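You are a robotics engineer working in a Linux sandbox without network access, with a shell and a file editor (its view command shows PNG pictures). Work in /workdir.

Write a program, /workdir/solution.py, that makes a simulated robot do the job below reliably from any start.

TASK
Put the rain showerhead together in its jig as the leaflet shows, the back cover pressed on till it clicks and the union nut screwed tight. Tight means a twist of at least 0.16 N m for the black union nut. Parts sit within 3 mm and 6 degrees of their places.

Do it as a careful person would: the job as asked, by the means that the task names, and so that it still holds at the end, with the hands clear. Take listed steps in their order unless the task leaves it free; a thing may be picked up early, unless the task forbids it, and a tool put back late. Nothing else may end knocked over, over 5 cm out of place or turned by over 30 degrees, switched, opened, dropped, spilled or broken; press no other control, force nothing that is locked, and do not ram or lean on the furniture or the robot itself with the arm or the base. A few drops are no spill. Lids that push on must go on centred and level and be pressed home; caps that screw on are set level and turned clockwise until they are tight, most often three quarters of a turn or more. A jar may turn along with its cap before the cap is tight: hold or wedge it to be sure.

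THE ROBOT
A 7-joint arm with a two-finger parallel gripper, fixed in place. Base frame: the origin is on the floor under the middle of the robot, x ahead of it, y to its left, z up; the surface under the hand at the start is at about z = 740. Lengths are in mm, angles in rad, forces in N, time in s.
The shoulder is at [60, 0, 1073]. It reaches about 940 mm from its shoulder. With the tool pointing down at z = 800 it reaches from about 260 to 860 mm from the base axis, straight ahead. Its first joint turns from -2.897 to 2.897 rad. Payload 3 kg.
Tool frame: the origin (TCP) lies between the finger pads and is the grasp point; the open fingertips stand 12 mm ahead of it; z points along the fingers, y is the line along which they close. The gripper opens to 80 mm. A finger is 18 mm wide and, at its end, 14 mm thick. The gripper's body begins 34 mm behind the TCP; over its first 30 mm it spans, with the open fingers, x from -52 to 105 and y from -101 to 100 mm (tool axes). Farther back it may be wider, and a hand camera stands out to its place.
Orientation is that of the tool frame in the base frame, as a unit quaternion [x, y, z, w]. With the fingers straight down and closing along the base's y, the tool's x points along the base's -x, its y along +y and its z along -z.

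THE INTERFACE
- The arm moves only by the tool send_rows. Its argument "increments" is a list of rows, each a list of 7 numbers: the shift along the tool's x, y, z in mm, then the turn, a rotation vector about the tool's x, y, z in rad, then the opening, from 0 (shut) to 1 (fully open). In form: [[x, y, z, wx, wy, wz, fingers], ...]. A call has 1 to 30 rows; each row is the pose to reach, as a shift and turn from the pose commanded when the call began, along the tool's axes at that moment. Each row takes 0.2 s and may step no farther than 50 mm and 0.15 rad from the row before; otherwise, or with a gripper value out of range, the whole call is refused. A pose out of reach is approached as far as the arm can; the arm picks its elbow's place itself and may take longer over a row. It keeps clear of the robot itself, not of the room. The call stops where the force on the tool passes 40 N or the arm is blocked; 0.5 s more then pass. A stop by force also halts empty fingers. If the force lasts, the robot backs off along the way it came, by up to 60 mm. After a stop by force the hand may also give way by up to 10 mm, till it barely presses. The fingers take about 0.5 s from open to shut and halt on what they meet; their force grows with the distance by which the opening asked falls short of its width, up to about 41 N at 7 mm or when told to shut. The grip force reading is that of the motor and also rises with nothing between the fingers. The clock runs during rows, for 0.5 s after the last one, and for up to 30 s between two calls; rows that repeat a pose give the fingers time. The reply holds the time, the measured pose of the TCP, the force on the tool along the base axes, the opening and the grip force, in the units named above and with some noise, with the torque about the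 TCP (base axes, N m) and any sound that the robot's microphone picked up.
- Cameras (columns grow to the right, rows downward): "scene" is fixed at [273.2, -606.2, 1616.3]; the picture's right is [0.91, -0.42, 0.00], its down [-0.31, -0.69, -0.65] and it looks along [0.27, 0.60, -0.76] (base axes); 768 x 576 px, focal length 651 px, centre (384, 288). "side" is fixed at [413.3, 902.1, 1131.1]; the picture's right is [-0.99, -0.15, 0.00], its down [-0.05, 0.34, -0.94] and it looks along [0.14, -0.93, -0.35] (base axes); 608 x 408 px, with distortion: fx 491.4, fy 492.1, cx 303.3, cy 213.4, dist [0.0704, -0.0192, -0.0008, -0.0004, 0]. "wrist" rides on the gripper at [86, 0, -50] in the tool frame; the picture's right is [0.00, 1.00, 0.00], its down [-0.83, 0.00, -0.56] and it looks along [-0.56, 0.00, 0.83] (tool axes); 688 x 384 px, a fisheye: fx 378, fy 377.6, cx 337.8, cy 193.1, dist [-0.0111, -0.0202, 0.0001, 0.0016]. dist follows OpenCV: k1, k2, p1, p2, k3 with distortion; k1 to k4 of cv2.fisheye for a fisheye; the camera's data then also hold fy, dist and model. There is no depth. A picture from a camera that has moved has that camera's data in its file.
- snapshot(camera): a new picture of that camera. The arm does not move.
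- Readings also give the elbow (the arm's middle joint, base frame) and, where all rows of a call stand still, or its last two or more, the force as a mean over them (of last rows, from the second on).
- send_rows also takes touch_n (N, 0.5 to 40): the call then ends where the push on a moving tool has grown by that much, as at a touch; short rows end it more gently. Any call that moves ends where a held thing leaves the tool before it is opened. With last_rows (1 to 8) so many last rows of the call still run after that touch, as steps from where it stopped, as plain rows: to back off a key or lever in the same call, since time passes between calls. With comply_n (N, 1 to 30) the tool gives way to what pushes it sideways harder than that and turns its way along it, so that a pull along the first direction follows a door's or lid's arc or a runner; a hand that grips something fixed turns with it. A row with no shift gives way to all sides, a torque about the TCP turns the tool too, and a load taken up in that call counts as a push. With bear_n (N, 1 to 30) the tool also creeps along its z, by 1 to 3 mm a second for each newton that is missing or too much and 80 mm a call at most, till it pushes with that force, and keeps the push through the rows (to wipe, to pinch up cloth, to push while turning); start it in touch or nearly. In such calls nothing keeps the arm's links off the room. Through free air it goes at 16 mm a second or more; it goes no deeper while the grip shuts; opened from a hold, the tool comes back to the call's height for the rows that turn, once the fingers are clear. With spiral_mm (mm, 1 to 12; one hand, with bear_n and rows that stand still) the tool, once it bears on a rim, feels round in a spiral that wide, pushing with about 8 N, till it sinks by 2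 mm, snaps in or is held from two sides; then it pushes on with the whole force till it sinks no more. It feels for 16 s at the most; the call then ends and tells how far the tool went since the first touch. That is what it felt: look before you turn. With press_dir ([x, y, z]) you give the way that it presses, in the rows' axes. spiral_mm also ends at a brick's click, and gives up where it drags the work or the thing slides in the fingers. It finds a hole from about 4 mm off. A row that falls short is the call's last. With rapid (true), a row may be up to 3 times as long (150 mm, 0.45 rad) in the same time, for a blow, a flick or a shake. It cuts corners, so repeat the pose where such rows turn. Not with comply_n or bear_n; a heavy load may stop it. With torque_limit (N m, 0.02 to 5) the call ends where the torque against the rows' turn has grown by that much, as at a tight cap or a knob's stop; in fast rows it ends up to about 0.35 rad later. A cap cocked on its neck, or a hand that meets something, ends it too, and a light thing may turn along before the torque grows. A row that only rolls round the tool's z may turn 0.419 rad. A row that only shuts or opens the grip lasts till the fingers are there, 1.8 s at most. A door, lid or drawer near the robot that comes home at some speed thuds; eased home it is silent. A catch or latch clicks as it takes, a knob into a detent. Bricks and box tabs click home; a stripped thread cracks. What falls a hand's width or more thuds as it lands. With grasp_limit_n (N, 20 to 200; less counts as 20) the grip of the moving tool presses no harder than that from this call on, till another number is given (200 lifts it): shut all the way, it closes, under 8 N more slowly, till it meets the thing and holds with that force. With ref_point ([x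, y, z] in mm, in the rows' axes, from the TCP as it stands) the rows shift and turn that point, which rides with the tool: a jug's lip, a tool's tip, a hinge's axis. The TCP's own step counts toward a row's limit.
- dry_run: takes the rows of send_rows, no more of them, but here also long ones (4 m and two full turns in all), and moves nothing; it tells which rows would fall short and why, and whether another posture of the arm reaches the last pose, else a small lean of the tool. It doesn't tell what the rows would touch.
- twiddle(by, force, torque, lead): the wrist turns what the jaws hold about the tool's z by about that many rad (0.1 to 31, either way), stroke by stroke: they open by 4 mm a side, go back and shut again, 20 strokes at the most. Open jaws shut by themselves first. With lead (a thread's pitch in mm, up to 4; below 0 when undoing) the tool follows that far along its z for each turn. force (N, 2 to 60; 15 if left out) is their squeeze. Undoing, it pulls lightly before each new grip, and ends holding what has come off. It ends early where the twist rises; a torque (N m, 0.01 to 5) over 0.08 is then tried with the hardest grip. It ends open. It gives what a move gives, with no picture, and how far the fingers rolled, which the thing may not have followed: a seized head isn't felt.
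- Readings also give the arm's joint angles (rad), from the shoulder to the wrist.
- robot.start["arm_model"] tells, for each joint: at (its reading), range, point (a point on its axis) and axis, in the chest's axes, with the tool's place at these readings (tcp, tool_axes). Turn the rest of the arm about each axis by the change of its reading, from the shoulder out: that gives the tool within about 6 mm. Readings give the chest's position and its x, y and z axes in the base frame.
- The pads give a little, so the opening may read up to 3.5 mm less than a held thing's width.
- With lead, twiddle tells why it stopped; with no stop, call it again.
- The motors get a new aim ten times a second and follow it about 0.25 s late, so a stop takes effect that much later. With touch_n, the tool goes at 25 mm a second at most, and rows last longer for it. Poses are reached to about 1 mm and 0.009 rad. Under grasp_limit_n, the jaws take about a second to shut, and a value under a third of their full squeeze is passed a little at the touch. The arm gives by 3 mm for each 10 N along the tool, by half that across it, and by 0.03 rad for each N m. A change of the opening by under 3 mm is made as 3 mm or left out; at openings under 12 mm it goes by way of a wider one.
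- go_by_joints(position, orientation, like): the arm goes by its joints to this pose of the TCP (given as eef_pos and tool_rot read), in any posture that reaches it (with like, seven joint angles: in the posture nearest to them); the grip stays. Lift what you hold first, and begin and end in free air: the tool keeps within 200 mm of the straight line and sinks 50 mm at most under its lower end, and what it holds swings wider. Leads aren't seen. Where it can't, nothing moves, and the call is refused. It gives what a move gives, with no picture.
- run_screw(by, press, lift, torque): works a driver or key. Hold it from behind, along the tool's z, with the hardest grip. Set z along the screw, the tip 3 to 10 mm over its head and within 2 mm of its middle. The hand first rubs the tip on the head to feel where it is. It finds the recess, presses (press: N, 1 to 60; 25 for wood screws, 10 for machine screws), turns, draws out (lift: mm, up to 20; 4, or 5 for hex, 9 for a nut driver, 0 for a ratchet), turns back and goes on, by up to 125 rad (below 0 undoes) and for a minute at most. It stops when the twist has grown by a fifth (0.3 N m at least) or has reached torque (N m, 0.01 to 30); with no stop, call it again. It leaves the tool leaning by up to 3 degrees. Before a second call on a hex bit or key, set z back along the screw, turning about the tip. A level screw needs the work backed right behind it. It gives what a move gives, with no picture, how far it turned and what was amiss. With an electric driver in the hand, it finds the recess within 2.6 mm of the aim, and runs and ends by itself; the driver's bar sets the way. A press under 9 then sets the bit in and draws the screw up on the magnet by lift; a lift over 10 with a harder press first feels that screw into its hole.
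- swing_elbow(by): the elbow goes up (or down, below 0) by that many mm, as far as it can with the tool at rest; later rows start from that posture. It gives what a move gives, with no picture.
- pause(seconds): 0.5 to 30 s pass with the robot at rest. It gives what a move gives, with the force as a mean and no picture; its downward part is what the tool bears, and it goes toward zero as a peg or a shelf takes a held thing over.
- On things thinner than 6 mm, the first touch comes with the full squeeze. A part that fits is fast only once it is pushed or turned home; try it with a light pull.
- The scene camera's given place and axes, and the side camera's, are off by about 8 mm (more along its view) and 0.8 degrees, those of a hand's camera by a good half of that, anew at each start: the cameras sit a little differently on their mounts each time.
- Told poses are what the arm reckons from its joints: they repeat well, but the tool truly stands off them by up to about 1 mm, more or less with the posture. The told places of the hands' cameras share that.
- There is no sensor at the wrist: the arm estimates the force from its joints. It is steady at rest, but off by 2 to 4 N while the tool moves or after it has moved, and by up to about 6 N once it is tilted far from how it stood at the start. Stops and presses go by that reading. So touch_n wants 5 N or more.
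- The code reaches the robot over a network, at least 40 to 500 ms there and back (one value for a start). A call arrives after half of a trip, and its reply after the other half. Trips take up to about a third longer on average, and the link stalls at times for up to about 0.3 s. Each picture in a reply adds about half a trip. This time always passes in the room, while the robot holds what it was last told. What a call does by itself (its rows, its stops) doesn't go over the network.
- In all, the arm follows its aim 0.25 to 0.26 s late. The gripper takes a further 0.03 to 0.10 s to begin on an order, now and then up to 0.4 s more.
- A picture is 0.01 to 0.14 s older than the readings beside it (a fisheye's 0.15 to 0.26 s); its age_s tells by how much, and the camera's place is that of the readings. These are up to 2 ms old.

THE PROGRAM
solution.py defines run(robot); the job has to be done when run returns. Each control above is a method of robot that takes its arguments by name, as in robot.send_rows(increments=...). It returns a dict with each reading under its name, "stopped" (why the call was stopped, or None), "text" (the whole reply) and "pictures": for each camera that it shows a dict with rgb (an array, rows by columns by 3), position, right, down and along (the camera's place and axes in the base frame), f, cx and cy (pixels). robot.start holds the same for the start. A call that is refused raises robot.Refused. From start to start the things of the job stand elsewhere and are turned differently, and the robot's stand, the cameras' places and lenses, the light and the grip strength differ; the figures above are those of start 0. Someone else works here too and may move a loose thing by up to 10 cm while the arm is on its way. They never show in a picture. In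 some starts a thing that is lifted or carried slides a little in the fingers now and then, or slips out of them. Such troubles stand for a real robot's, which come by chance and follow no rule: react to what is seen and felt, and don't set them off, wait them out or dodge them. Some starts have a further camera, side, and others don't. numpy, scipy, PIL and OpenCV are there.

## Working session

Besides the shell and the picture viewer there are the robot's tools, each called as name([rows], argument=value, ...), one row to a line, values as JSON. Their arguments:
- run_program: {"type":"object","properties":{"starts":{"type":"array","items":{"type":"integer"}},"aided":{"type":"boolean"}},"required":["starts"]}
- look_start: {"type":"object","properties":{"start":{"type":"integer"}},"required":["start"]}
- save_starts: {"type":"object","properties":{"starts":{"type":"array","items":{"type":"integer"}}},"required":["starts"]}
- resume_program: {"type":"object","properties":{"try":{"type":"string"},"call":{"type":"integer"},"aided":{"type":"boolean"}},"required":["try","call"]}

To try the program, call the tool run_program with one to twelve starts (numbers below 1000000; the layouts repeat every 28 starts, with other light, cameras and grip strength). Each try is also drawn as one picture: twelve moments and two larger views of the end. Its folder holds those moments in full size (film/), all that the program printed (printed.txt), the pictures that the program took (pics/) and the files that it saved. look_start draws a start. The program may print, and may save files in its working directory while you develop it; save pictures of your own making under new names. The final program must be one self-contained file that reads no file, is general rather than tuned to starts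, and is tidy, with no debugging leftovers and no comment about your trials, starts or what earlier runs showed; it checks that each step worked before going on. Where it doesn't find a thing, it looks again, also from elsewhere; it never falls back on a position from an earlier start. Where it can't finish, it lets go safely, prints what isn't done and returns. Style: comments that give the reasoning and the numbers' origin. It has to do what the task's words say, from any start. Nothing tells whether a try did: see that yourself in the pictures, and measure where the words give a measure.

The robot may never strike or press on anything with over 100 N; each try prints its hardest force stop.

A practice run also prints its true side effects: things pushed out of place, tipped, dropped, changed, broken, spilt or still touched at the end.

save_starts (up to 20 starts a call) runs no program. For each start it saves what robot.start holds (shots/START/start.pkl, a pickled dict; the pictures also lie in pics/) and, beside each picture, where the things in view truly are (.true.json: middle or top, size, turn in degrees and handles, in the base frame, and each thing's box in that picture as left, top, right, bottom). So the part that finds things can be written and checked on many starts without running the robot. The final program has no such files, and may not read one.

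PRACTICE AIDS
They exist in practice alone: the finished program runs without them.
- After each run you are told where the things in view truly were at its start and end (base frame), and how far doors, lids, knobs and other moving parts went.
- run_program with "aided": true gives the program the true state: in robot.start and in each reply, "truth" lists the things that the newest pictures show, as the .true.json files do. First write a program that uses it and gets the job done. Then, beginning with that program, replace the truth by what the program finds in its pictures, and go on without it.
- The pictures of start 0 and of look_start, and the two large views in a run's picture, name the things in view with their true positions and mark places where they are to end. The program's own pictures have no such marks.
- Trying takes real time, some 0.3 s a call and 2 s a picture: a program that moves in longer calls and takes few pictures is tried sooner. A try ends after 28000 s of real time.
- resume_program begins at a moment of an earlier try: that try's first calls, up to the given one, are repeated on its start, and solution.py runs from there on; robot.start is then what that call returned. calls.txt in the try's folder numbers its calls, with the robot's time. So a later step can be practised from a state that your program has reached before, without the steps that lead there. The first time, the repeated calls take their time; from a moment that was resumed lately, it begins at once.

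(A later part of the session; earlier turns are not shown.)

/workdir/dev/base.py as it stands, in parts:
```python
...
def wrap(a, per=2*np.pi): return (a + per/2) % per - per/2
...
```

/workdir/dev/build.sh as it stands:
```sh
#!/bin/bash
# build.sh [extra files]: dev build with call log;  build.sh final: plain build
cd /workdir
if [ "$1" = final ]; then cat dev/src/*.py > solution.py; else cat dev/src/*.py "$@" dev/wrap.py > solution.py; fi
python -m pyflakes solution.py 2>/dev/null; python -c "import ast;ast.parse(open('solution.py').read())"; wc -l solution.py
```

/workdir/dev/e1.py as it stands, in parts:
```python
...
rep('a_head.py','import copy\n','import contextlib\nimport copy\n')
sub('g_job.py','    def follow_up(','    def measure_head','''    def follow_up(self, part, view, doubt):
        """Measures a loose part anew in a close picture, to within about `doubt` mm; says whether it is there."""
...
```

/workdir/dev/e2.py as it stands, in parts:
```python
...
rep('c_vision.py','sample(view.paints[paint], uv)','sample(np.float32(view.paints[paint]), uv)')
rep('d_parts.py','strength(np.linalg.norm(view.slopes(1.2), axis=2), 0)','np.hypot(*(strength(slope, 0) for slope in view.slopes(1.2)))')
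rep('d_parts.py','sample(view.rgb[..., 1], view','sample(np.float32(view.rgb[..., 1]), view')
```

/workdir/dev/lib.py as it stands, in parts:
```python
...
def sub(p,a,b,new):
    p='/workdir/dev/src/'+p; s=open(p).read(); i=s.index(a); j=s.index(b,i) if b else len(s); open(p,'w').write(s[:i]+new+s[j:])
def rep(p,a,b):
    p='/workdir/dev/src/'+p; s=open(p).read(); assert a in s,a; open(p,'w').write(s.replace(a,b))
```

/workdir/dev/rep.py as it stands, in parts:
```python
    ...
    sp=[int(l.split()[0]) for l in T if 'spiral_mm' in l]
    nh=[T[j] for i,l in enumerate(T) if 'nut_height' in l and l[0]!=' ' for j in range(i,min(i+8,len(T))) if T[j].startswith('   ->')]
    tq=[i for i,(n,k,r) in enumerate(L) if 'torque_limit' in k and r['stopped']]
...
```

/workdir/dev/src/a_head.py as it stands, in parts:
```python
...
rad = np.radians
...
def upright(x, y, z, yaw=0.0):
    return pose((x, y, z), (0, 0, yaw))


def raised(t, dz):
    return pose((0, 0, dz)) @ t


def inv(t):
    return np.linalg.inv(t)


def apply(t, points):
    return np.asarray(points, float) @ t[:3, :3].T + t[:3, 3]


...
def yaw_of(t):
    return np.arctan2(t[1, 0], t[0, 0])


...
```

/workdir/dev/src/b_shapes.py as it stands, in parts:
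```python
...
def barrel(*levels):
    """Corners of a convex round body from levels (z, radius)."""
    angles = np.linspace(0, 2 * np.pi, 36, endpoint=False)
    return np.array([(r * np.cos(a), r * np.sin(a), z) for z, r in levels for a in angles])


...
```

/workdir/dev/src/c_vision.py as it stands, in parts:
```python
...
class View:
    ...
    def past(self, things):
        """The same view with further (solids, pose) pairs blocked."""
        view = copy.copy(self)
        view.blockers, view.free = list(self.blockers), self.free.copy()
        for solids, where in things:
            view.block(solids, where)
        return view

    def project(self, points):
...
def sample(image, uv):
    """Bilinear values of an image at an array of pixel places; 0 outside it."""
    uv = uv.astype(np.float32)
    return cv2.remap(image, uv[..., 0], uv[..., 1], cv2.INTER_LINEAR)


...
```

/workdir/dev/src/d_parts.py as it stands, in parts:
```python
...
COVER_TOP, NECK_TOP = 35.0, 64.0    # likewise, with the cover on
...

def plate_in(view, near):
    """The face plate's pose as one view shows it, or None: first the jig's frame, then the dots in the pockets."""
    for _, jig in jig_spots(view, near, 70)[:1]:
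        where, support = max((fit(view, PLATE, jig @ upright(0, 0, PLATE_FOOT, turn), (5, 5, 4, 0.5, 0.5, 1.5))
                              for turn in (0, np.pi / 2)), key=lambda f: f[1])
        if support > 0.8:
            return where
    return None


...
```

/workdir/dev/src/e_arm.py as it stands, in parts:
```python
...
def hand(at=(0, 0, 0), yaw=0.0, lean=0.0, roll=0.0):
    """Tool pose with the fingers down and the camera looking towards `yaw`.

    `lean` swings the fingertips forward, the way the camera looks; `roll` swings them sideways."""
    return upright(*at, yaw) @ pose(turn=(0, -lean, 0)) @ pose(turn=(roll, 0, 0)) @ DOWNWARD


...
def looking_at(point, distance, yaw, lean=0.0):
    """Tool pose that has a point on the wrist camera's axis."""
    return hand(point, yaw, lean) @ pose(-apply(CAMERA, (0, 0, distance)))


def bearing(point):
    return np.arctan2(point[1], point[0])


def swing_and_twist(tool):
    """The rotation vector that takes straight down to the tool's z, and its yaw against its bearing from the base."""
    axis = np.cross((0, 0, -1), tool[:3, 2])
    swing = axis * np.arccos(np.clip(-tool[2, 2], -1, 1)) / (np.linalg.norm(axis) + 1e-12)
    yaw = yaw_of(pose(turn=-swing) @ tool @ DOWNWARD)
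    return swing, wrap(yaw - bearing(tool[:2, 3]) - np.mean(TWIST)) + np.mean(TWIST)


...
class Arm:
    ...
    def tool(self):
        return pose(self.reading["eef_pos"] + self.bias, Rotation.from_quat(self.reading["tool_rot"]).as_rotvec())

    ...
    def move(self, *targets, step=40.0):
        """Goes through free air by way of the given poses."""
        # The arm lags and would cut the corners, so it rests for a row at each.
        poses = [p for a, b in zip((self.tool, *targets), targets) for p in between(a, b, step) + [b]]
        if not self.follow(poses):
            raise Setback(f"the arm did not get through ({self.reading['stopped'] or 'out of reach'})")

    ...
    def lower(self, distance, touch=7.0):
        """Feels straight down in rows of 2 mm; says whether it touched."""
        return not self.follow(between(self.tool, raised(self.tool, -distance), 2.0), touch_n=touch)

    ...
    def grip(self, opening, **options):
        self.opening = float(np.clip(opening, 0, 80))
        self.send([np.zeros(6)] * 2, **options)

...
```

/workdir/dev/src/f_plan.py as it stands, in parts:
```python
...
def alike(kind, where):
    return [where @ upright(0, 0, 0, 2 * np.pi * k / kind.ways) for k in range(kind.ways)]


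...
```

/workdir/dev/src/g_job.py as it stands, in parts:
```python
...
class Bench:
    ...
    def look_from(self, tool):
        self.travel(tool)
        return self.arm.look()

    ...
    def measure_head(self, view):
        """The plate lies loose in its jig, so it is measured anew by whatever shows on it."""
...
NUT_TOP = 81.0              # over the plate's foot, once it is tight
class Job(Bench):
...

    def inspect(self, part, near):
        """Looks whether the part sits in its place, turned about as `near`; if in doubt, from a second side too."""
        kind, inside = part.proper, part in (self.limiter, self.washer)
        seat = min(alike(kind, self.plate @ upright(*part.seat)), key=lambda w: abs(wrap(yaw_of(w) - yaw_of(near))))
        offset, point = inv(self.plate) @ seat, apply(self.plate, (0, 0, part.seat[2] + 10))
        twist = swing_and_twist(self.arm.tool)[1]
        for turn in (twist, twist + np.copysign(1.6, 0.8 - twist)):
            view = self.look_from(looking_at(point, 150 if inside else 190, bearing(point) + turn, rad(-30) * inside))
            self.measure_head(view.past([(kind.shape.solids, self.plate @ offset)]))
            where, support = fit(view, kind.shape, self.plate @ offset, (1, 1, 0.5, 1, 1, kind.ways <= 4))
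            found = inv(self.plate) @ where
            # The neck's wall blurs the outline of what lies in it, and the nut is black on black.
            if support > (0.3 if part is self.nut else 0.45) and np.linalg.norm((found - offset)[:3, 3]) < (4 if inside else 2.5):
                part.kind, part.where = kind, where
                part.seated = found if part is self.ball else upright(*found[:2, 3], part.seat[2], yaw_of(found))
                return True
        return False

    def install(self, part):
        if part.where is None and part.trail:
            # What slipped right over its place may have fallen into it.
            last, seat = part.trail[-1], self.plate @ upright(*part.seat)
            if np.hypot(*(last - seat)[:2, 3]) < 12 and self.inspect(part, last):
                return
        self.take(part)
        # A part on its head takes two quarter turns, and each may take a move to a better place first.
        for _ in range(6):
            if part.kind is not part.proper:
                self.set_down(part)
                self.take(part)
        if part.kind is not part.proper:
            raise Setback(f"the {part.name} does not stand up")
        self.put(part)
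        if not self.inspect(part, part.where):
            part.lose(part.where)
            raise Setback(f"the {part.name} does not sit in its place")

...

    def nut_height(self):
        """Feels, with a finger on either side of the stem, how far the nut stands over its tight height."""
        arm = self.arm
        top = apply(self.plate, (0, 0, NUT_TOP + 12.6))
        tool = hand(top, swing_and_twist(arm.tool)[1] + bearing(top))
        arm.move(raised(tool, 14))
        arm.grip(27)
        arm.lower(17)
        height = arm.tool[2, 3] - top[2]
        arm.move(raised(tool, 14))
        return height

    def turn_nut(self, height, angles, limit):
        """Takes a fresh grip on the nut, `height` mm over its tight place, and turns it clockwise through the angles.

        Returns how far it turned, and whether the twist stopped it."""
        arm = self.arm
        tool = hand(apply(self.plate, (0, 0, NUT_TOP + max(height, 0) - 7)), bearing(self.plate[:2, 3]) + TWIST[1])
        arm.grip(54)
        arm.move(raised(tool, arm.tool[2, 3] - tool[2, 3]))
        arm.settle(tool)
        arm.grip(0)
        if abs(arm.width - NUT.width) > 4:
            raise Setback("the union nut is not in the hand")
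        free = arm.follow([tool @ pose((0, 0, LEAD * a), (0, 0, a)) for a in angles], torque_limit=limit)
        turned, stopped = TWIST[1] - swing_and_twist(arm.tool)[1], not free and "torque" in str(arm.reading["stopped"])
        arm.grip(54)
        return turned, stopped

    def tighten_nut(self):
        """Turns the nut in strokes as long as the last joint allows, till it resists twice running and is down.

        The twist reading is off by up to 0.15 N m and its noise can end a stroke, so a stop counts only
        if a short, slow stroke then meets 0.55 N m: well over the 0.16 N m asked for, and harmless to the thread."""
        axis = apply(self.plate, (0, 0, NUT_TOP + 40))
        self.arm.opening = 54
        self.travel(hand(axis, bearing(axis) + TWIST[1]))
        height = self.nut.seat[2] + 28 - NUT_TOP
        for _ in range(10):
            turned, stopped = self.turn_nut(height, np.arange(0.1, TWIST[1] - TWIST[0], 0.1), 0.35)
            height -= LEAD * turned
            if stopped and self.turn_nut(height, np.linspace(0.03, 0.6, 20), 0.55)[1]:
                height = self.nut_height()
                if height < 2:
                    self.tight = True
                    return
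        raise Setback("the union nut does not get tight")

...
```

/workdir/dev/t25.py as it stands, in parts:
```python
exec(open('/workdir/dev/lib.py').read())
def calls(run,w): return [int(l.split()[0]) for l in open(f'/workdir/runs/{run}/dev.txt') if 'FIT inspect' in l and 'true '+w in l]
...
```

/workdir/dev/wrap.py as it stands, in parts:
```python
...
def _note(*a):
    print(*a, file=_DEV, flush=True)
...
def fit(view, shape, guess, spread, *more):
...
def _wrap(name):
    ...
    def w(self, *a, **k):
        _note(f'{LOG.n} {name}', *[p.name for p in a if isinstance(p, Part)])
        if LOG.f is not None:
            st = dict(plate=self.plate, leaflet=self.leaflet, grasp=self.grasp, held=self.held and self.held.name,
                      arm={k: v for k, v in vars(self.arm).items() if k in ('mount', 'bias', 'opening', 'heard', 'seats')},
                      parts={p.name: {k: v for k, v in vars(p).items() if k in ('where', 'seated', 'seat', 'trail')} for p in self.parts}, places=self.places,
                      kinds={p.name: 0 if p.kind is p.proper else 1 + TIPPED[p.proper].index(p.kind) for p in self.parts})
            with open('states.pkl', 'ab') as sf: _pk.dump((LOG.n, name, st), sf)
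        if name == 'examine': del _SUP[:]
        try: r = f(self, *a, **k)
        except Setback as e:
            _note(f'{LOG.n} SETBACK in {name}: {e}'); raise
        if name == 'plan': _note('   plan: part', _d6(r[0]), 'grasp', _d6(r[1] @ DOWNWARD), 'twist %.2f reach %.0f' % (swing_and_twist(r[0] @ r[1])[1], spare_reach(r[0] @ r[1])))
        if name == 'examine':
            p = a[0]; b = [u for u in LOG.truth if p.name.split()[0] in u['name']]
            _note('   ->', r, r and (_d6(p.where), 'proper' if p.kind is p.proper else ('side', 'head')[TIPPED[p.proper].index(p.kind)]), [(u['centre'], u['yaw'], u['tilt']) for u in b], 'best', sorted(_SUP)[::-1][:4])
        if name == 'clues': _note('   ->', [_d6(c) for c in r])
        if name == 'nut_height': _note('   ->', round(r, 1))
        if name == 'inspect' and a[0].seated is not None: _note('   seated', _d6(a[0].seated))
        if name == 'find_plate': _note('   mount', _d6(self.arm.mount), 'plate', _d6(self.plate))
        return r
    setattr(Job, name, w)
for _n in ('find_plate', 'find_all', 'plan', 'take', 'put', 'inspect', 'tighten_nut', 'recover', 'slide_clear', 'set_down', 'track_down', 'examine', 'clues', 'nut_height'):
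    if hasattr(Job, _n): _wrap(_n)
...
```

```bash
cd /workdir/dev; cat > /tmp/ed.py <<'EOF'
exec(open('/workdir/dev/lib.py').read())
rep('d_parts.py','''def plate_in(view''','''def tint_in_neck(view, plate, z):
    """How much more green than red a ring at height z in the neck is, against the neck's grey rim (log ratio)."""
    inner, rim = (np.median(sample(np.float32(view.rgb), view.project(apply(plate, barrel(ring)))[None])[0], 0)
                  for ring in ((z, 7.4), (NECK_TOP, 13)))
    red, green, _ = np.log((inner + 1) / (rim + 1))
    return green - red


def plate_in(view''')
sub('g_job.py','    def inspect(self, part, near):','    def install','''    def feel(self, level, opening, touch=7):
        """Feels down the head's axis; returns how far over a level of the plate the fingertips touch."""
        arm = self.arm
        top = apply(self.plate, (0, 0, level + 12.6))
        over = raised(hand(top, swing_and_twist(arm.tool)[1] + bearing(top)), 14)
        arm.move(over)
        arm.grip(opening)
        arm.lower(13.5 + touch / 2, touch)      # the arm gives by 0.5 mm per N
        height = arm.tool[2, 3] - top[2]
        arm.move(over)
        return height

    def inspect_neck(self, part):
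        """Looks whether the limiter or the washer lies in the neck, and pats it in if it has stuck in the mouth."""
        point = apply(self.plate, (0, 0, part.seat[2] + 10))
        view = self.look_from(looking_at(point, 150, bearing(point) + swing_and_twist(self.arm.tool)[1], rad(-30)))
        self.measure_head(view)
        # The limiter's tint is 0.3 and the washer's -0.8; half of it will do.
        shows = tint_in_neck(view, self.plate, part.seat[2] + 11) / (0.3 if part is self.limiter else -0.8) > 0.5
        if not shows or all(self.feel(NECK_TOP, 0, touch) > 2 for touch in (7, 14, 21)):
            return False
        part.kind, part.where, part.seated = part.proper, self.plate @ upright(*part.seat), upright(*part.seat)
        return True

    def inspect(self, part, near):
        """Looks whether the part sits in its place, turned about as `near`; if in doubt, from a second side too."""
        if part in (self.limiter, self.washer):
            return self.inspect_neck(part)
        kind = part.proper
        seat = min(alike(kind, self.plate @ upright(*part.seat)), key=lambda w: abs(wrap(yaw_of(w) - yaw_of(near))))
        offset, point = inv(self.plate) @ seat, apply(self.plate, (0, 0, part.seat[2] + 10))
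        twist = swing_and_twist(self.arm.tool)[1]
        for turn in (twist, twist + np.copysign(1.6, 0.8 - twist)):
            view = self.look_from(looking_at(point, 190, bearing(point) + turn))
            self.measure_head(view.past([(kind.shape.solids, self.plate @ offset)]))
            where, support = fit(view, kind.shape, self.plate @ offset, (1, 1, 0.5, 1, 1, kind.ways <= 4))
            found = inv(self.plate) @ where
            # The nut is black on black and shows fewer edges.
            if support > (0.3 if part is self.nut else 0.45) and np.linalg.norm((found - offset)[:3, 3]) < 2.5:
                part.kind, part.where = kind, where
                part.seated = found if part is self.ball else upright(*found[:2, 3], part.seat[2], yaw_of(found))
                return True
        return False

''')
sub('g_job.py','    def nut_height(self):','    def turn_nut','')
rep('g_job.py','''                height = self.nut_height()
''','''                height = self.feel(NUT_TOP, 27)         # with a finger on either side of the stem
''')
EOF
python /tmp/ed.py; sed -i "s/'clues', 'nut_height')/'clues', 'feel')/; s/if name == 'nut_height'/if name == 'feel'/" wrap.py; sed -i "s/'nut_height' in l and l\[0\]!=' '/l.endswith(' feel')/; s/min(i+8,len(T))) if T\[j\].startswith('   ->')/min(i+7,len(T))) if T[j].startswith('   ->')/" rep.py
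cat >> wrap.py <<'EOF'
_tint = tint_in_neck
def tint_in_neck(*a):
    t = _tint(*a); _note(f'  {LOG.n} TINT {t:.2f}'); return t
EOF
grep -h "FIT inspect" ../runs/0{30,32,34,47}*/dev.txt | grep -v "true red\|true green" | sed 's/.*s=\([0-9.]*\) d=\[\([^]]*\)\].*true \([a-z]*\).*/\3 \1 \2/' | python -c "
import sys,numpy as np,collections
D=collections.defaultdict(list)
for l in sys.stdin:
    w=l.split()
    try: D[w[0]].append([float(x) for x in w[1:]])
    except ValueError: pass
np.set_printoptions(precision=2,suppress=True,linewidth=150)
for k,v in D.items():
    v=np.array(v); print(k,len(v),'s',np.sort(v[:,0])[:6],'shift',np.sort(np.linalg.norm(v[:,1:4],axis=1))[-6:],'tilt',np.sort(np.hypot(v[:,4],v[:,5]))[-6:],'yaw',np.sort(abs(v[:,6]))[-5:])
"; ./build.sh
```

```text
blue 66 s [0.4  0.43 0.72 0.72 0.74 0.74] shift [0.77 0.95 1.22 1.37 2.85 2.95] tilt [1.02 1.12 2.61 3.06 4.06 4.12] yaw [0.3 2.2 2.2 2.4 2.6]
grey 62 s [0.71 0.73 0.73 0.74 0.74 0.75] shift [0.81 0.88 0.99 0.99 1.1  1.29] tilt [0.92 0.95 1.   1.02 1.12 1.14] yaw [0.2 0.3 0.3 0.3 0.4]
white 31 s [0.87 0.88 0.89 0.9  0.91 0.92] shift [0.64 0.7  0.71 0.73 0.79 1.  ] tilt [0.32 0.36 0.5  0.51 0.51 0.6 ] yaw [0.3 0.3 0.3 0.4 0.5]
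shower 31 s [0.62 0.8  0.81 0.81 0.81 0.83] shift [1.24 1.27 1.28 1.33 1.35 2.1 ] tilt [0.22 0.22 0.28 0.32 0.41 0.45] yaw [0.2 0.2 0.3 0.3 0.4]
chrome 31 s [0.59 0.66 0.67 0.68 0.7  0.71] shift [0.91 0.92 0.93 1.02 1.12 1.7 ] tilt [0.58 0.64 0.71 0.82 0.89 1.03] yaw [0. 0. 0. 0. 0.]
black 31 s [0.41 0.42 0.46 0.48 0.48 0.48] shift [0.93 0.94 1.23 1.32 1.35 1.49] tilt [0.71 0.78 0.85 0.95 0.98 1.08] yaw [0. 0. 0. 0. 0.]
1624 solution.py
```

```bash
cd /workdir/dev; wc -l src/*.py; cat src/a_head.py src/b_shapes.py
```

```text
   66 src/a_head.py
   85 src/b_shapes.py
  246 src/c_vision.py
  162 src/d_parts.py
  195 src/e_arm.py
  101 src/f_plan.py
  665 src/g_job.py
 1520 total
import contextlib
import copy
import itertools
from dataclasses import dataclass, replace

import cv2
import numpy as np
from scipy.optimize import least_squares
from scipy.spatial import ConvexHull
from scipy.spatial.transform import Rotation

rad = np.radians
TABLE = 740.0                       # height of the table, from the task


# ---------------------------------------------------------------- poses (4 x 4, mm)

def pose(at=(0, 0, 0), turn=(0, 0, 0)):
    """Pose from a place and a rotation vector."""
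    t = np.eye(4)
    t[:3, :3] = Rotation.from_rotvec(turn).as_matrix()
    t[:3, 3] = at
    return t


def upright(x, y, z, yaw=0.0):
    return pose((x, y, z), (0, 0, yaw))


def raised(t, dz):
    return pose((0, 0, dz)) @ t


def inv(t):
    return np.linalg.inv(t)


def apply(t, points):
    return np.asarray(points, float) @ t[:3, :3].T + t[:3, 3]


def six(t):
    """Place and rotation vector of a pose, in one row."""
    return np.r_[t[:3, 3], Rotation.from_matrix(t[:3, :3]).as_rotvec()]


def nudged(t, d):
    """A pose shifted and turned along its own axes."""
    return t @ pose(d[:3], d[3:])


def yaw_of(t):
    return np.arctan2(t[1, 0], t[0, 0])


def tilt_of(t):
    return np.arccos(np.clip(t[2, 2], -1, 1))


def wrap(angle, period=2 * np.pi):
    return (angle + period / 2) % period - period / 2


def ramp(value, zero, one):
    """0 at `zero`, 1 at `one`, and straight between."""
    return np.clip((value - zero) / (one - zero), 0, 1)


# ---------------------------------------------------------------- shapes

def block(*levels):
    """Corners of a convex block from levels (z, half length, half width)."""
    return np.array([(i * a, j * b, z) for z, a, b in levels for i in (-1, 1) for j in (-1, 1)], float)


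def barrel(*levels):
    """Corners of a convex round body from levels (z, radius)."""
    angles = np.linspace(0, 2 * np.pi, 36, endpoint=False)
    return np.array([(r * np.cos(a), r * np.sin(a), z) for z, r in levels for a in angles])


def disc(x, y, z, radius, shade):
    """Rim of a level round mark: rows of point, tangent, the face's normal and shade.

    The shade is 1 if the mark is lighter than what is round it, -1 if it is darker, and 0 if it may be either."""
    return np.array([(x + radius * np.cos(a), y + radius * np.sin(a), z, -np.sin(a), np.cos(a), 0, 0, 0, 1, shade)
                     for a in np.linspace(0, 2 * np.pi, max(8, int(4 * radius)), endpoint=False)])


def moved(where, mark):
    return np.c_[apply(where, mark[:, :3]), mark[:, 3:6] @ where[:3, :3].T, mark[:, 6:9] @ where[:3, :3].T, mark[:, 9]]


def faces_of(corners):
    return np.unique(ConvexHull(corners).equations.round(6), axis=0)


class Shape:
    """Convex solids with flat marks on them, and points along all their edges to look for in a picture.

    Edges under `lowest` are left out; `repeats` are the shifts by which the marks repeat."""

    def __init__(self, solids=(), marks=(), spacing=2.0, lowest=-1.0, repeats=()):
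        self.solids, self.marks, self.spacing = list(solids), list(marks), spacing
        self.repeats = [pose(sign * np.array(shift)) for shift in repeats for sign in (-1, 1)]
        self.faces = [faces_of(s) for s in solids]
        rows = [np.c_[m, np.zeros((len(m), 8))] for m in marks]
        for corners in solids:
            hull = ConvexHull(corners)
            for i, (triangle, neighbours) in enumerate(zip(hull.simplices, hull.neighbors)):
                for k, j in enumerate(neighbours):
                    one, other = hull.equations[i], hull.equations[j]
                    if j < i or one[:3] @ other[:3] > 0.9999:
                        continue
                    a, b = corners[np.delete(triangle, k)]
                    length = np.linalg.norm(b - a)
                    n = max(1, round(length / spacing))
                    rows += [[np.r_[a + (b - a) * (m + 0.5) / n, (b - a) / length, np.zeros(4), one, other]] for m in range(n)]
        rows = np.vstack(rows)
        rows = rows[rows[:, 2] > lowest]
        self.points, self.tangents, self.normals, self.shades = rows[:, :3], rows[:, 3:6], rows[:, 6:9], rows[:, 9]
        self.sides = rows[:, 10:14], rows[:, 14:]       # the two faces that meet at a solid's edge

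    def narrowed(self, factor):
        """The shape squeezed along its y."""
        return Shape([s * (1, factor, 1) for s in self.solids],
                     [m * (1, factor, 1, 1, factor, 1, 1, 1, 1, 1) for m in self.marks], self.spacing)

    def placed(self, where):
        return Shape([apply(where, s) for s in self.solids], [moved(where, m) for m in self.marks], self.spacing)

    def outline(self, eye):
        """Which points lie on a mark or on a solid's outline, and unhidden, as seen from `eye`."""
        one, other = (side @ np.r_[eye, 1] > 0 for side in self.sides)
        # A mark that is seen at under 15 degrees is too flat to be told.
        sight = eye - self.points
        steep = (sight * self.normals).sum(1) > 0.26 * np.linalg.norm(sight, axis=1)
        index = np.flatnonzero(np.where(self.normals.any(1), steep, one != other))
        for faces in self.faces:
            index = index[~hidden(self.points[index], eye, faces, -0.25)]
        return index


def hidden(points, eye, faces, grow):
    """Whether the lines from the points to the eye pass through a convex solid, grown by `grow` mm."""
    here = points @ faces[:, :3].T + faces[:, 3] - grow
    change = here - (faces[:, :3] @ eye + faces[:, 3] - grow)
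    cross = here / np.where(np.abs(change) < 1e-9, 1e-9, change)
    enter = np.where(change > -1e-9, cross, 0).max(1, initial=0)
    leave = np.where(change > -1e-9, 1, cross).min(1, initial=1)
    return enter < leave
```

```bash
cd /workdir/dev; cat src/c_vision.py src/d_parts.py
```

```text
# ---------------------------------------------------------------- pictures

# The wrist camera's nominal seat in the tool frame; its columns are right, down and along.
CAMERA = np.array([[0, -0.8268, -0.5625, 86], [1, 0, 0, 0], [0, -0.5625, 0.8268, -50], [0, 0, 0, 1]])


def finger(opening, side):
    """What one finger hides: the pad, and the link that slants outward behind it (tool frame)."""
    return np.array([(x, side * (opening / 2 + y), z) for x in (-9.5, 9.5)
                     for y, z in ((-0.5, 12.5), (14, 12.5), (-0.5, -40), (14, -40))]), \
        np.array([(x, side * (opening / 2 + y), z) for x in (-11, 11)
                  for y, z in ((10, -4), (15, -4), (10, -45), (42, -45))])


def paints_of(rgb):
    """How much each pixel looks like each material (0 to 1), with the table as the reference for cast and light."""
    r, g, b = np.log(cv2.GaussianBlur(np.float32(rgb), (0, 0), 0.7) + 6).transpose(2, 0, 1)
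    green, warm, light = g - (r + b) / 2, r - b, (r + g + b) / 3
    # `green` is 0.2 on the table, 0.7 on the limiter, -0.2 on the washer and 0 on all that is grey.
    plain = (np.abs(green - 0.21) < 0.11) & (np.abs(warm - 0.05) < 0.3)
    if plain.mean() > 0.01:
        warm, light = warm - np.median(warm[plain]), light - np.median(light[plain])
    plain = (plain & (light > -0.9)).astype(np.float32)
    light = light - cv2.blur(light * plain, (91, 91)) / (cv2.blur(plain, (91, 91)) + 0.01)
    untinted, dark = ramp(np.abs(warm), 0.35, 0.2), ramp(light, -0.55, -0.85)
    neutral = untinted * ramp(np.abs(green - 0.01), 0.11, 0.06)
    paints = {"table": untinted * ramp(green, 0.07, 0.13) * ramp(green, 0.42, 0.32) * (1 - dark),
              "black": np.maximum(neutral * ramp(light, 0.25, 0.05), dark),
              "pale": neutral * ramp(light, -0.4, -0.1),
              "chrome": neutral,
              "blue": ramp(warm, -0.35, -0.6),
              "red": ramp(warm, 0.25, 0.45) * ramp(green, 0.0, -0.08),
              "wood": ramp(warm, 0.2, 0.4) * ramp(np.abs(green - 0.08), 0.2, 0.12),
              "green": ramp(green, 0.36, 0.5)}
    return {name: np.float16(image) for name, image in paints.items()}


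class View:
    """A picture with its camera, and the solids that stand in the way."""

    def __init__(self, picture, mount=np.eye(4), opening=None, seat=CAMERA):
        self.rgb = np.ascontiguousarray(picture["rgb"], np.uint8)
        self.told = np.eye(4)
        self.told[:3, :3] = Rotation.from_matrix(np.c_[picture["right"], picture["down"], picture["along"]]).as_matrix()
        self.told[:3, 3] = picture["position"]
        self.mount = mount              # how the camera truly sits against its told place
        self.focal = np.array([picture["f"], picture.get("fy", picture["f"])])
        self.centre = np.array([picture["cx"], picture["cy"]])
        self.fisheye = picture["dist"] if picture.get("model") == "fisheye" else None
        self.tool = self.told @ inv(seat)
        self.blockers = []
        self.free = np.ones(self.rgb.shape[:2], np.float32)     # 0 where something known fills the picture
        self._slopes = {}
        self.paints = paints_of(self.rgb)
        if opening is not None:
            self.block([s for side in (-1, 1) for s in finger(opening, side)], self.tool)

    @property
    def eye(self):
        return (self.told @ self.mount)[:3, 3]

    def block(self, solids, where):
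        """Notes solids whose place is known: they hide edges, and are not taken for anything else."""
        for corners in solids:
            corners = apply(where, corners)
            self.blockers.append(faces_of(corners))
            # Straight edges bend in a fisheye, so points between the corners are drawn too.
            ends = corners[ConvexHull(corners).simplices]
            points = np.vstack([ends[:, 0] + f * (ends[:, k] - ends[:, 0]) for k in (1, 2) for f in np.linspace(0, 1, 5)])
            hull = cv2.convexHull(np.round(self.project(points)).astype(np.int32))
            cv2.fillConvexPoly(self.free, hull, 0)
            cv2.polylines(self.free, [hull], True, 0, 7)

    def past(self, things):
        """The same view with further (solids, pose) pairs blocked."""
        view = copy.copy(self)
        view.blockers, view.free = list(self.blockers), self.free.copy()
        for solids, where in things:
            view.block(solids, where)
        return view

    def project(self, points):
        q = apply(inv(self.told @ self.mount), points)
        if self.fisheye is None:
            return q[..., :2] / np.maximum(q[..., 2:], 1e-6) * self.focal + self.centre
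        radius = np.hypot(q[..., 0], q[..., 1]) + 1e-9
        angle = np.minimum(np.arctan2(radius, q[..., 2]), 1.4)
        bent = angle * np.polyval([*self.fisheye[::-1], 1], angle ** 2)
        return q[..., :2] * (bent / radius)[..., None] * self.focal + self.centre

    def sees(self, points, border=4):
        uv = self.project(points)
        seen = ((uv > border) & (uv < np.array(self.rgb.shape[1::-1]) - 1 - border)).all(-1)
        for faces in self.blockers:
            seen[seen] = ~hidden(points[seen], self.eye, faces, 0.7)
        return seen

    def slopes(self, blur):
        """Colour gradients to the right and downward, as parts of the local brightness. Only the last are kept."""
        if blur not in self._slopes:
            self._slopes.clear()
            soft = cv2.GaussianBlur(np.float32(self.rgb), (0, 0), blur)
            level = cv2.GaussianBlur(cv2.transform(soft, np.full((1, 3), 1 / 3)), (0, 0), 2.5)
            scale = cv2.merge([float(np.hypot(blur, 1)) / 8 / (level + 25)] * 3)
            self._slopes[blur] = [cv2.Sobel(soft, -1, *d) * scale for d in ((1, 0), (0, 1))]
        return self._slopes[blur]


def sample(image, uv):
    """Bilinear values of an image at an array of pixel places; 0 outside it."""
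    uv = uv.astype(np.float32)
    return cv2.remap(image, uv[..., 0], uv[..., 1], cv2.INTER_LINEAR)


def strength(slope, shades):
    """How strong an edge is, from the colour slope across it; a mark counts only with the right sign."""
    colours = np.moveaxis(slope, -1, 0)
    grey = sum(colours) / 3
    tint = sum((colour - grey) ** 2 for colour in colours)
    return np.where(shades == 0, np.sqrt(grey ** 2 + 2.25 * tint), np.maximum(grey * np.float32(shades), 0))


class Edges:
    """The edge points of a shape that one view shows, and how they move in it with the shape's pose."""

    def __init__(self, view, shape, where):
        index = shape.outline(apply(inv(where), view.eye))
        index = index[view.sees(apply(where, shape.points[index]))]
        self.view, self.where = view, where
        self.points, self.shades = shape.points[index], shape.shades[index]
        # Marks, edges along x and other edges each have an equal say, however few their points.
        self.groups = np.where(self.shades != 0, 0, 1 + (np.abs(shape.tangents[index, 0]) < 0.7))
        self.uv = view.project(apply(where, self.points))
        along = view.project(apply(where, self.points + 0.1 * shape.tangents[index])) - self.uv
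        # Marks run anticlockwise seen from above, so that this normal points into them.
        self.normals = along[:, ::-1] * (1, -1) / (np.linalg.norm(along, axis=1, keepdims=True) + 1e-9)

    def motion(self):
        """Pixels per mm and per rad (points, 2, 6) for a nudge of the shape along its own axes."""
        columns = [self.view.project(apply(nudged(self.where, d), self.points)) for d in np.eye(6) * 1e-4]
        return (np.stack(columns, -1) - self.uv[..., None]) / 1e-4

    def offsets(self, reach):
        """For each point: how far along its normal the best edge nearby lies (pixels), and its strength."""
        steps = np.arange(-2 * reach - 1, 2 * reach + 1.01, 0.5)
        uv = self.uv[:, None] + steps[:, None] * self.normals[:, None]
        slope = sum(sample(s, uv) * n[:, None, None] for s, n in zip(self.view.slopes(0.7), self.normals.T))
        s = strength(slope, self.shades[:, None])
        before, middle, after = s[:, :-2], s[:, 1:-1], s[:, 2:]
        peaks = middle * ((middle >= before) & (middle > after))
        best = np.arange(len(s)), (peaks * np.exp(-0.5 * (steps[1:-1] / reach) ** 2)).argmax(1)
        fine = 0.25 * (before - after)[best] / np.minimum((before - 2 * middle + after)[best], -1e-6)
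        return steps[1:-1][best[1]] + np.clip(fine, -0.25, 0.25), peaks[best]


CLEAR_EDGE = 0.08       # strength of a plain edge; grain and soft shadows stay under a third of it


def search(views, shape, where, spread):
    """Rough pose: tries many nudges within about two spreads, on ever sharper edges."""
    seen = [(edges, edges.motion()) for edges in (Edges(view, shape, where) for view in views) if len(edges.uv) >= 12]
    if not seen:
        return where
    random = np.random.default_rng(0)
    best = np.zeros((1, 6))
    for blur, share, count in ((3, 1, 1500), (2, 0.3, 700), (1.2, 0.12, 500), (1.2, 0.05, 300)):
        tries = np.vstack([best, best[np.arange(count) % len(best)] + random.normal(size=(count, 6)) * spread * share])
        score = -0.003 * ((tries / spread) ** 2).sum(1)
        for edges, motion in seen:
            some = slice(None, None, 1 + len(edges.uv) // 300)
            places = np.float32(edges.uv[some] + np.tensordot(tries, motion[some], (1, 2)))
            slope = sum(sample(s, places) * n[some, None] for s, n in zip(edges.view.slopes(blur), np.float32(edges.normals.T)))
            s = strength(slope, edges.shades[some])
            score += (s / (s + CLEAR_EDGE)).mean(1) / len(seen)
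        best = tries[np.argsort(-score)[:20]]
    return nudged(where, best[0])


def refine(views, shape, where, guess, spread):
    """Least squares on the edge offsets, held near `guess` by `spread`.

    Returns the pose and its support: the share of edge points that the pictures bear out."""
    support = 0.0
    for reach in (3, 2, 1.5, 1, 1, 1):
        seen = [edges for edges in (Edges(view, shape, where) for view in views) if len(edges.uv) >= 12]
        if not seen:
            return where, 0.0
        rows = np.vstack([np.einsum("ni,nij->nj", edges.normals, edges.motion()) for edges in seen])
        misses, strengths = np.hstack([edges.offsets(reach) for edges in seen])
        weights = ramp(strengths, CLEAR_EDGE / 4, CLEAR_EDGE)
        borne = (np.abs(misses) < 1.2) * ramp(weights, 0, 0.4)
        groups = np.concatenate([edges.groups for edges in seen])
        support = np.mean([borne[groups == g].mean() for g in range(3) if (groups == g).sum() >= 4])
        astray, firmness, step = six(inv(guess) @ where), 1 / np.square(spread), np.zeros(6)
        for _ in range(4):
            w = weights / (1 + ((misses - rows @ step) / (0.5 * reach)) ** 2)
            step = np.linalg.solve(rows.T * w @ rows + np.diag(firmness), rows.T * w @ misses - firmness * astray)
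        where = nudged(where, step)
    return where, support


def fit(view, shape, guess, spread, *more_views):
    """Pose of a shape near `guess`; spread: how far off that may be along its own axes, in mm and degrees."""
    spread = np.r_[spread[:3], rad(spread[3:])] + 1e-4
    views = [view, *more_views]
    best = refine(views, shape, search(views, shape, guess, spread), guess, spread)
    # Where marks repeat, a fit may sit one mark off: step to a neighbour for as long as that fits better.
    while shape.repeats and spread[0] > 2 and best[1] > 0.3:
        shifted = max((refine(views, shape, best[0] @ step, best[0] @ step, spread) for step in shape.repeats),
                      key=lambda f: f[1])
        if shifted[1] < best[1] + 0.02:
            break
        best = shifted
    return best


def spots(view, bands, z, centre, reach, yaws, extent):
    """Places within `reach` of `centre` where the picture, flattened onto height z, shows a pattern of paints.

    bands(x, y) gives (paint, mask) pairs over the pattern's own axes, out to `extent` mm.
    Returns (score, pose on the table) pairs, the best first."""
    cell = 2.0 if extent < 60 else 4.0
    steps = np.arange(-reach - extent, reach + extent, cell)
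    x, y = np.meshgrid(centre[0] + steps, centre[1] + steps)
    points = np.dstack([x, y, np.full_like(x, z)])
    uv = view.project(points)
    seen = sample(view.free, uv)
    flat = {paint: sample(np.float32(view.paints[paint]), uv) * seen for paint, _ in bands(x, y)}
    steps = np.arange(-(extent // cell), extent // cell + 1) * cell
    u, v = np.meshgrid(steps, steps)
    best, best_yaw = np.zeros(x.shape), np.zeros(x.shape)
    for yaw in yaws:
        score = 1.0
        for paint, mask in bands(u * np.cos(yaw) + v * np.sin(yaw), v * np.cos(yaw) - u * np.sin(yaw)):
            hits, looked = (cv2.filter2D(image, -1, np.float32(mask / mask.sum()), borderType=cv2.BORDER_CONSTANT)
                            for image in (flat[paint], seen))
            # A fifth of the thing may be out of sight, and half of the table round it.
            score = score * hits / np.maximum(looked, 0.5 if paint == "table" else 0.8)
        best_yaw[score > best] = yaw
        best = np.maximum(best, score)
    peaks = (best > 0.15) & (best == cv2.dilate(best, np.ones((9, 9))))
    peaks &= np.maximum(np.abs(x - centre[0]), np.abs(y - centre[1])) <= reach
    found = [(best[i], upright(x[i], y[i], TABLE, best_yaw[i])) for i in zip(*np.nonzero(peaks))]
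    return sorted(found, key=lambda f: -f[0])


# ---------------------------------------------------------------- the parts
# Sizes are in mm, measured in close-up pictures. A part's frame lies in the middle of its foot,
# with z up and x along it. The plate's x runs along its pockets.

POCKETS = (-63, -24, 24, 63)
PLATE_FOOT = 10.0                   # the jig's board is this thick


def pocket_dots(y):
    return [disc(14 * i, y + 8 * j, 4, 1.7, 1) for i in range(-5, 6) for j in (-1, 0, 1)]


def strip_dots(pitch, radius):
    return [disc(x, y, 5.8, radius, -1) for x in range(-70, 71, pitch) for y in (-9.5, 9.5)]


PLATE = Shape(marks=[dot for y in POCKETS for dot in pocket_dots(y)], repeats=[(14, 0, 0), (0, 8, 0)])
WALL, RIM = 10.5, 15.5              # heights of the pockets' walls and of the rim over the plate's foot
COVER_TOP, NECK_TOP = 35.0, 64.0    # likewise, with the cover on
# The jig's board and frame, then the plate: its centre post and the four sides of its rim.
JIG = [block((-10, 108, 108), (0, 108, 108)), block((0, 100, 100), (7, 100, 100)), block((0, 7, 4), (29, 7, 4)),
       *[apply(upright(0, 0, 0, k * np.pi / 2), block((0, 3, 90), (RIM, 3, 90)) + (87, 0, 0)) for k in range(4)]]
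# The leaflet is a sheet of 420 by 300 mm that leans back by 30 degrees; x points away from the reader.
SHEET = apply(pose((0, 0, 3), (0, rad(30), 0)), block((0, 0.5, 210), (300, 0.5, 210)))
LEAFLET = Shape([SHEET], spacing=6)
LEAFLET_STAND = np.vstack([SHEET, block((0, 95, 210)) + (95, 0, 0)])


@dataclass(eq=False)
class Kind:
    """What a kind of part looks like and how it is taken."""
    shape: Shape
    paint: str
    patch: tuple        # length, width and height of the patch of that paint which it shows from above
    ways: int           # how many turns about its z look alike; round parts are planned in 24
    width: float        # between the fingers
    tips: float         # height of the fingertips over its foot
    alongs: tuple = (0,)        # places along its x where it may be held
    pinch: float = 0.0          # the opening asked for to hold it
    distinct: float = 1.0       # the share of its outline that stands out from the table

    @property
    def opening(self):
        return self.width + (9 if self.ways == 2 else 13)


STRIP = block((0, 78, 14), (5.8, 78, 14)), block((5.8, 58, 4.6), (14.2, 58, 4.6), (15, 57.2, 3.8))
GREY = Kind(Shape(STRIP, strip_dots(14, 1.45), repeats=[(14, 0, 0)]), "pale", (156, 28, 6), 2, 9.2, 8.8, (0, -22, 22, -44, 44))
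# The blue strips pass the centre post, so they are held beside their middle.
BLUE = Kind(Shape(STRIP, strip_dots(28, 1.95)), "blue", (156, 28, 6), 2, 9.2, 7.8, (-22, 22, -44, 44))
SPREADER = Kind(Shape([block((0, 71.2, 12.3), (0.7, 71.9, 13), (9.5, 71.9, 13), (10.2, 71.2, 12.3))],
                      [disc(x, 0, 10.2, 2.3, -1) for x in POCKETS]), "pale", (144, 26, 6), 2, 26, 2.5, (0, -42, 42))
COVER = Kind(Shape([block((0, 90, 90), (20.5, 90, 90), (24.2, 78.4, 78.4)), barrel((24.2, 16.6), (52, 16.6))],
                   [disc(0, 0, 51.9, 10.05, -1)], 3), "black", (180, 180, 14), 4, 34, 30)
LIMITER = Kind(Shape([barrel((0, 8.6), (1.1, 9.7), (11.3, 9.7), (12, 9))], [], 1), "green", (20, 20, 6), 24, 19.5, 5)
# The rubber washer would squash under a full grip, so it is only pinched.
WASHER = Kind(Shape([barrel((0, 8.6), (1.1, 9.7), (9.3, 9.7), (10.2, 8.8))], [disc(0, 0, 10.2, 5.8, 0)], 1),
              "red", (20, 20, 5), 24, 19.4, 4, pinch=15.9)
# The ball mirrors what is round it, so only the stem's edges are looked for.
BALL = Kind(Shape([barrel((0, 9.6), (5, 9.6)), barrel((5, 9.6), (8, 11.5), (13, 12.5), (18, 11.5), (22, 8.7), (23.3, 6.8)),
                   barrel((23.3, 6.8), (30, 6.8)), barrel((30, 9.1), (31, 10), (42.7, 10), (44.2, 9.3))],
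                  [disc(0, 0, 44.2, 6.25, -1)], 1, lowest=23), "chrome", (21, 21, 32), 24, 19.6, 32)
NUT = Kind(Shape([barrel((0, 20), (1, 21.1), (25.8, 21.1), (28.2, 18.7))], [disc(0, 0, 28.2, 10.7, 0)], 1.5),
           "black", (42, 42, 16), 24, 42, 13)


def tipped(kind, degrees, core=1.0, **changes):
    """A round part tipped over towards x, as a kind of its own; `core` is the share of its radius that shows."""
    turn = pose(turn=(0, rad(degrees), 0))
    corners = apply(turn, np.vstack(kind.shape.solids))
    low, high = corners.min(0), corners.max(0)
    where = pose((-(low[0] + high[0]) / 2, 0, 8 * (1 - core) - low[2])) @ turn @ np.diag([core, core, 1, 1])
    return replace(kind, shape=kind.shape.placed(where), **changes)


# How each round part may lie after a fall: on its side, and on its head. The ball joint rests on ball and stem;
# where its chrome is steeper than 45 degrees it mirrors the table, so that only a core shows, a little raised.
TIPPED = {LIMITER: (tipped(LIMITER, 90, ways=1, tips=1.5, alongs=(3,)), tipped(LIMITER, 180, tips=1.5)),
          WASHER: (tipped(WASHER, 90, ways=1, tips=1.5, alongs=(3,)), tipped(WASHER, 180, tips=1.5)),
          BALL: (tipped(BALL, 95, 0.75, ways=1, tips=2, alongs=(14,), distinct=0.85), tipped(BALL, 180, tips=30, distinct=0.85)),
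          NUT: (tipped(NUT, 90, ways=1, tips=9), tipped(NUT, 180, tips=7))}


def jig_spots(view, centre, reach):
    """The black plate in its wooden frame."""
    def bands(x, y):
        r = np.maximum(np.abs(x), np.abs(y))
        return ("black", r < 89), ("wood", (r > 93) & (r < 108)), ("table", (r > 115) & (r < 124))
    return spots(view, bands, TABLE + 17, centre, reach, rad(np.arange(0, 90, 3)), 177)


def leaflet_spots(view, centre, facing):
    """The leaflet's lower margin, with the table in front of it; x points away from the robot."""
    def bands(x, y):
        return ("pale", (x > 0) & (x < 12) & (np.abs(y) < 210)), ("table", (x > -12) & (x < 0) & (np.abs(y) < 240))
    return spots(view, bands, TABLE, centre, 300, facing + rad(np.arange(-45, 45, 2)), 243)


def part_spots(view, kind, centre, reach):
    """A patch of the part's paint and size with the table all round it."""
    length, width, height = kind.patch

    def bands(x, y):
        r = np.hypot(x, y) - width / 2 if kind.ways > 4 else np.maximum(np.abs(x) - length / 2, np.abs(y) - width / 2)
        return (kind.paint, r < -1), ("table", (r > 7) & (r < 16))
    yaws = [0] if kind.ways > 4 else rad(np.arange(0, 360 / kind.ways, 6))
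    return spots(view, bands, TABLE + height, centre, reach, yaws, np.hypot(length, width) / 2 + 23)


def cover_spots(view, kind, plate):
    """Places on the back cover, beside its neck, where something breaks its smooth top."""
    top, (_, width, height) = raised(plate, COVER_TOP), kind.patch
    view = view.past([([barrel((0, 19), (31, 19))], top)])
    inside = np.zeros_like(view.free)
    cv2.fillConvexPoly(inside, cv2.convexHull(np.int32(view.project(apply(top, block((0, 81, 81)))))), 1)
    edges = ramp(np.hypot(*(strength(slope, 0) for slope in view.slopes(1.2))), CLEAR_EDGE / 4, CLEAR_EDGE)
    view.paints = {"edge": cv2.dilate(edges * inside * view.free, np.ones((5, 5)))}
    found = spots(view, lambda x, y: [("edge", np.hypot(x, y) < width / 2 + 3)], top[2, 3] + 8, plate[:2, 3], 120, [0], width)
    return [(score, raised(where, top[2, 3] - TABLE)) for score, where in found]


def shows_dots(view, where):
    """Whether the limiter's upper face has the six dark dots, which lie on a ring of 5.6 mm radius."""
    ring = sample(np.float32(view.rgb[..., 1]), view.project(apply(where, barrel((12, 5.6))))[None])
    return ring.min() < 0.7 * ring.max()


def tint_in_neck(view, plate, z):
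    """How much more green than red a ring at height z in the neck is, against the neck's grey rim (log ratio)."""
    inner, rim = (np.median(sample(np.float32(view.rgb), view.project(apply(plate, barrel(ring)))[None])[0], 0)
                  for ring in ((z, 7.4), (NECK_TOP, 13)))
    red, green, _ = np.log((inner + 1) / (rim + 1))
    return green - red


def plate_in(view, near):
    """The face plate's pose as one view shows it, or None: first the jig's frame, then the dots in the pockets."""
    for _, jig in jig_spots(view, near, 70)[:1]:
        where, support = max((fit(view, PLATE, jig @ upright(0, 0, PLATE_FOOT, turn), (5, 5, 4, 0.5, 0.5, 1.5))
                              for turn in (0, np.pi / 2)), key=lambda f: f[1])
        if support > 0.8:
            return where
    return None


def calibrate(views, sightings):
    """The camera's mount and the plate's pose that make all sightings of the plate agree, and the worst miss."""
    corners = block((4, 60, 60))
    first = sightings[0]
    sightings = [s @ upright(0, 0, 0, np.pi * (s[:3, 0] @ first[:3, 0] < 0)) for s in sightings]
    seen = [apply(inv(v.told @ v.mount) @ s, corners) for v, s in zip(views, sightings)]

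    def misses(x):
        plate = apply(nudged(first, x[6:]), corners)
        sighted = [apply(v.told @ pose(x[:3], x[3:6]), s) for v, s in zip(views, seen)]
        # The views tell the plate's height only to about 1 mm, so the table's height has a say in it.
        return np.r_[(sighted - plate).ravel(), plate[:, 2].mean() - (TABLE + PLATE_FOOT + 4)]

    result = least_squares(misses, np.zeros(12), x_scale=[1, 1, 1, 0.01, 0.01, 0.01] * 2)
    return pose(result.x[:3], result.x[3:6]), nudged(first, result.x[6:]), np.abs(result.fun).max()
```

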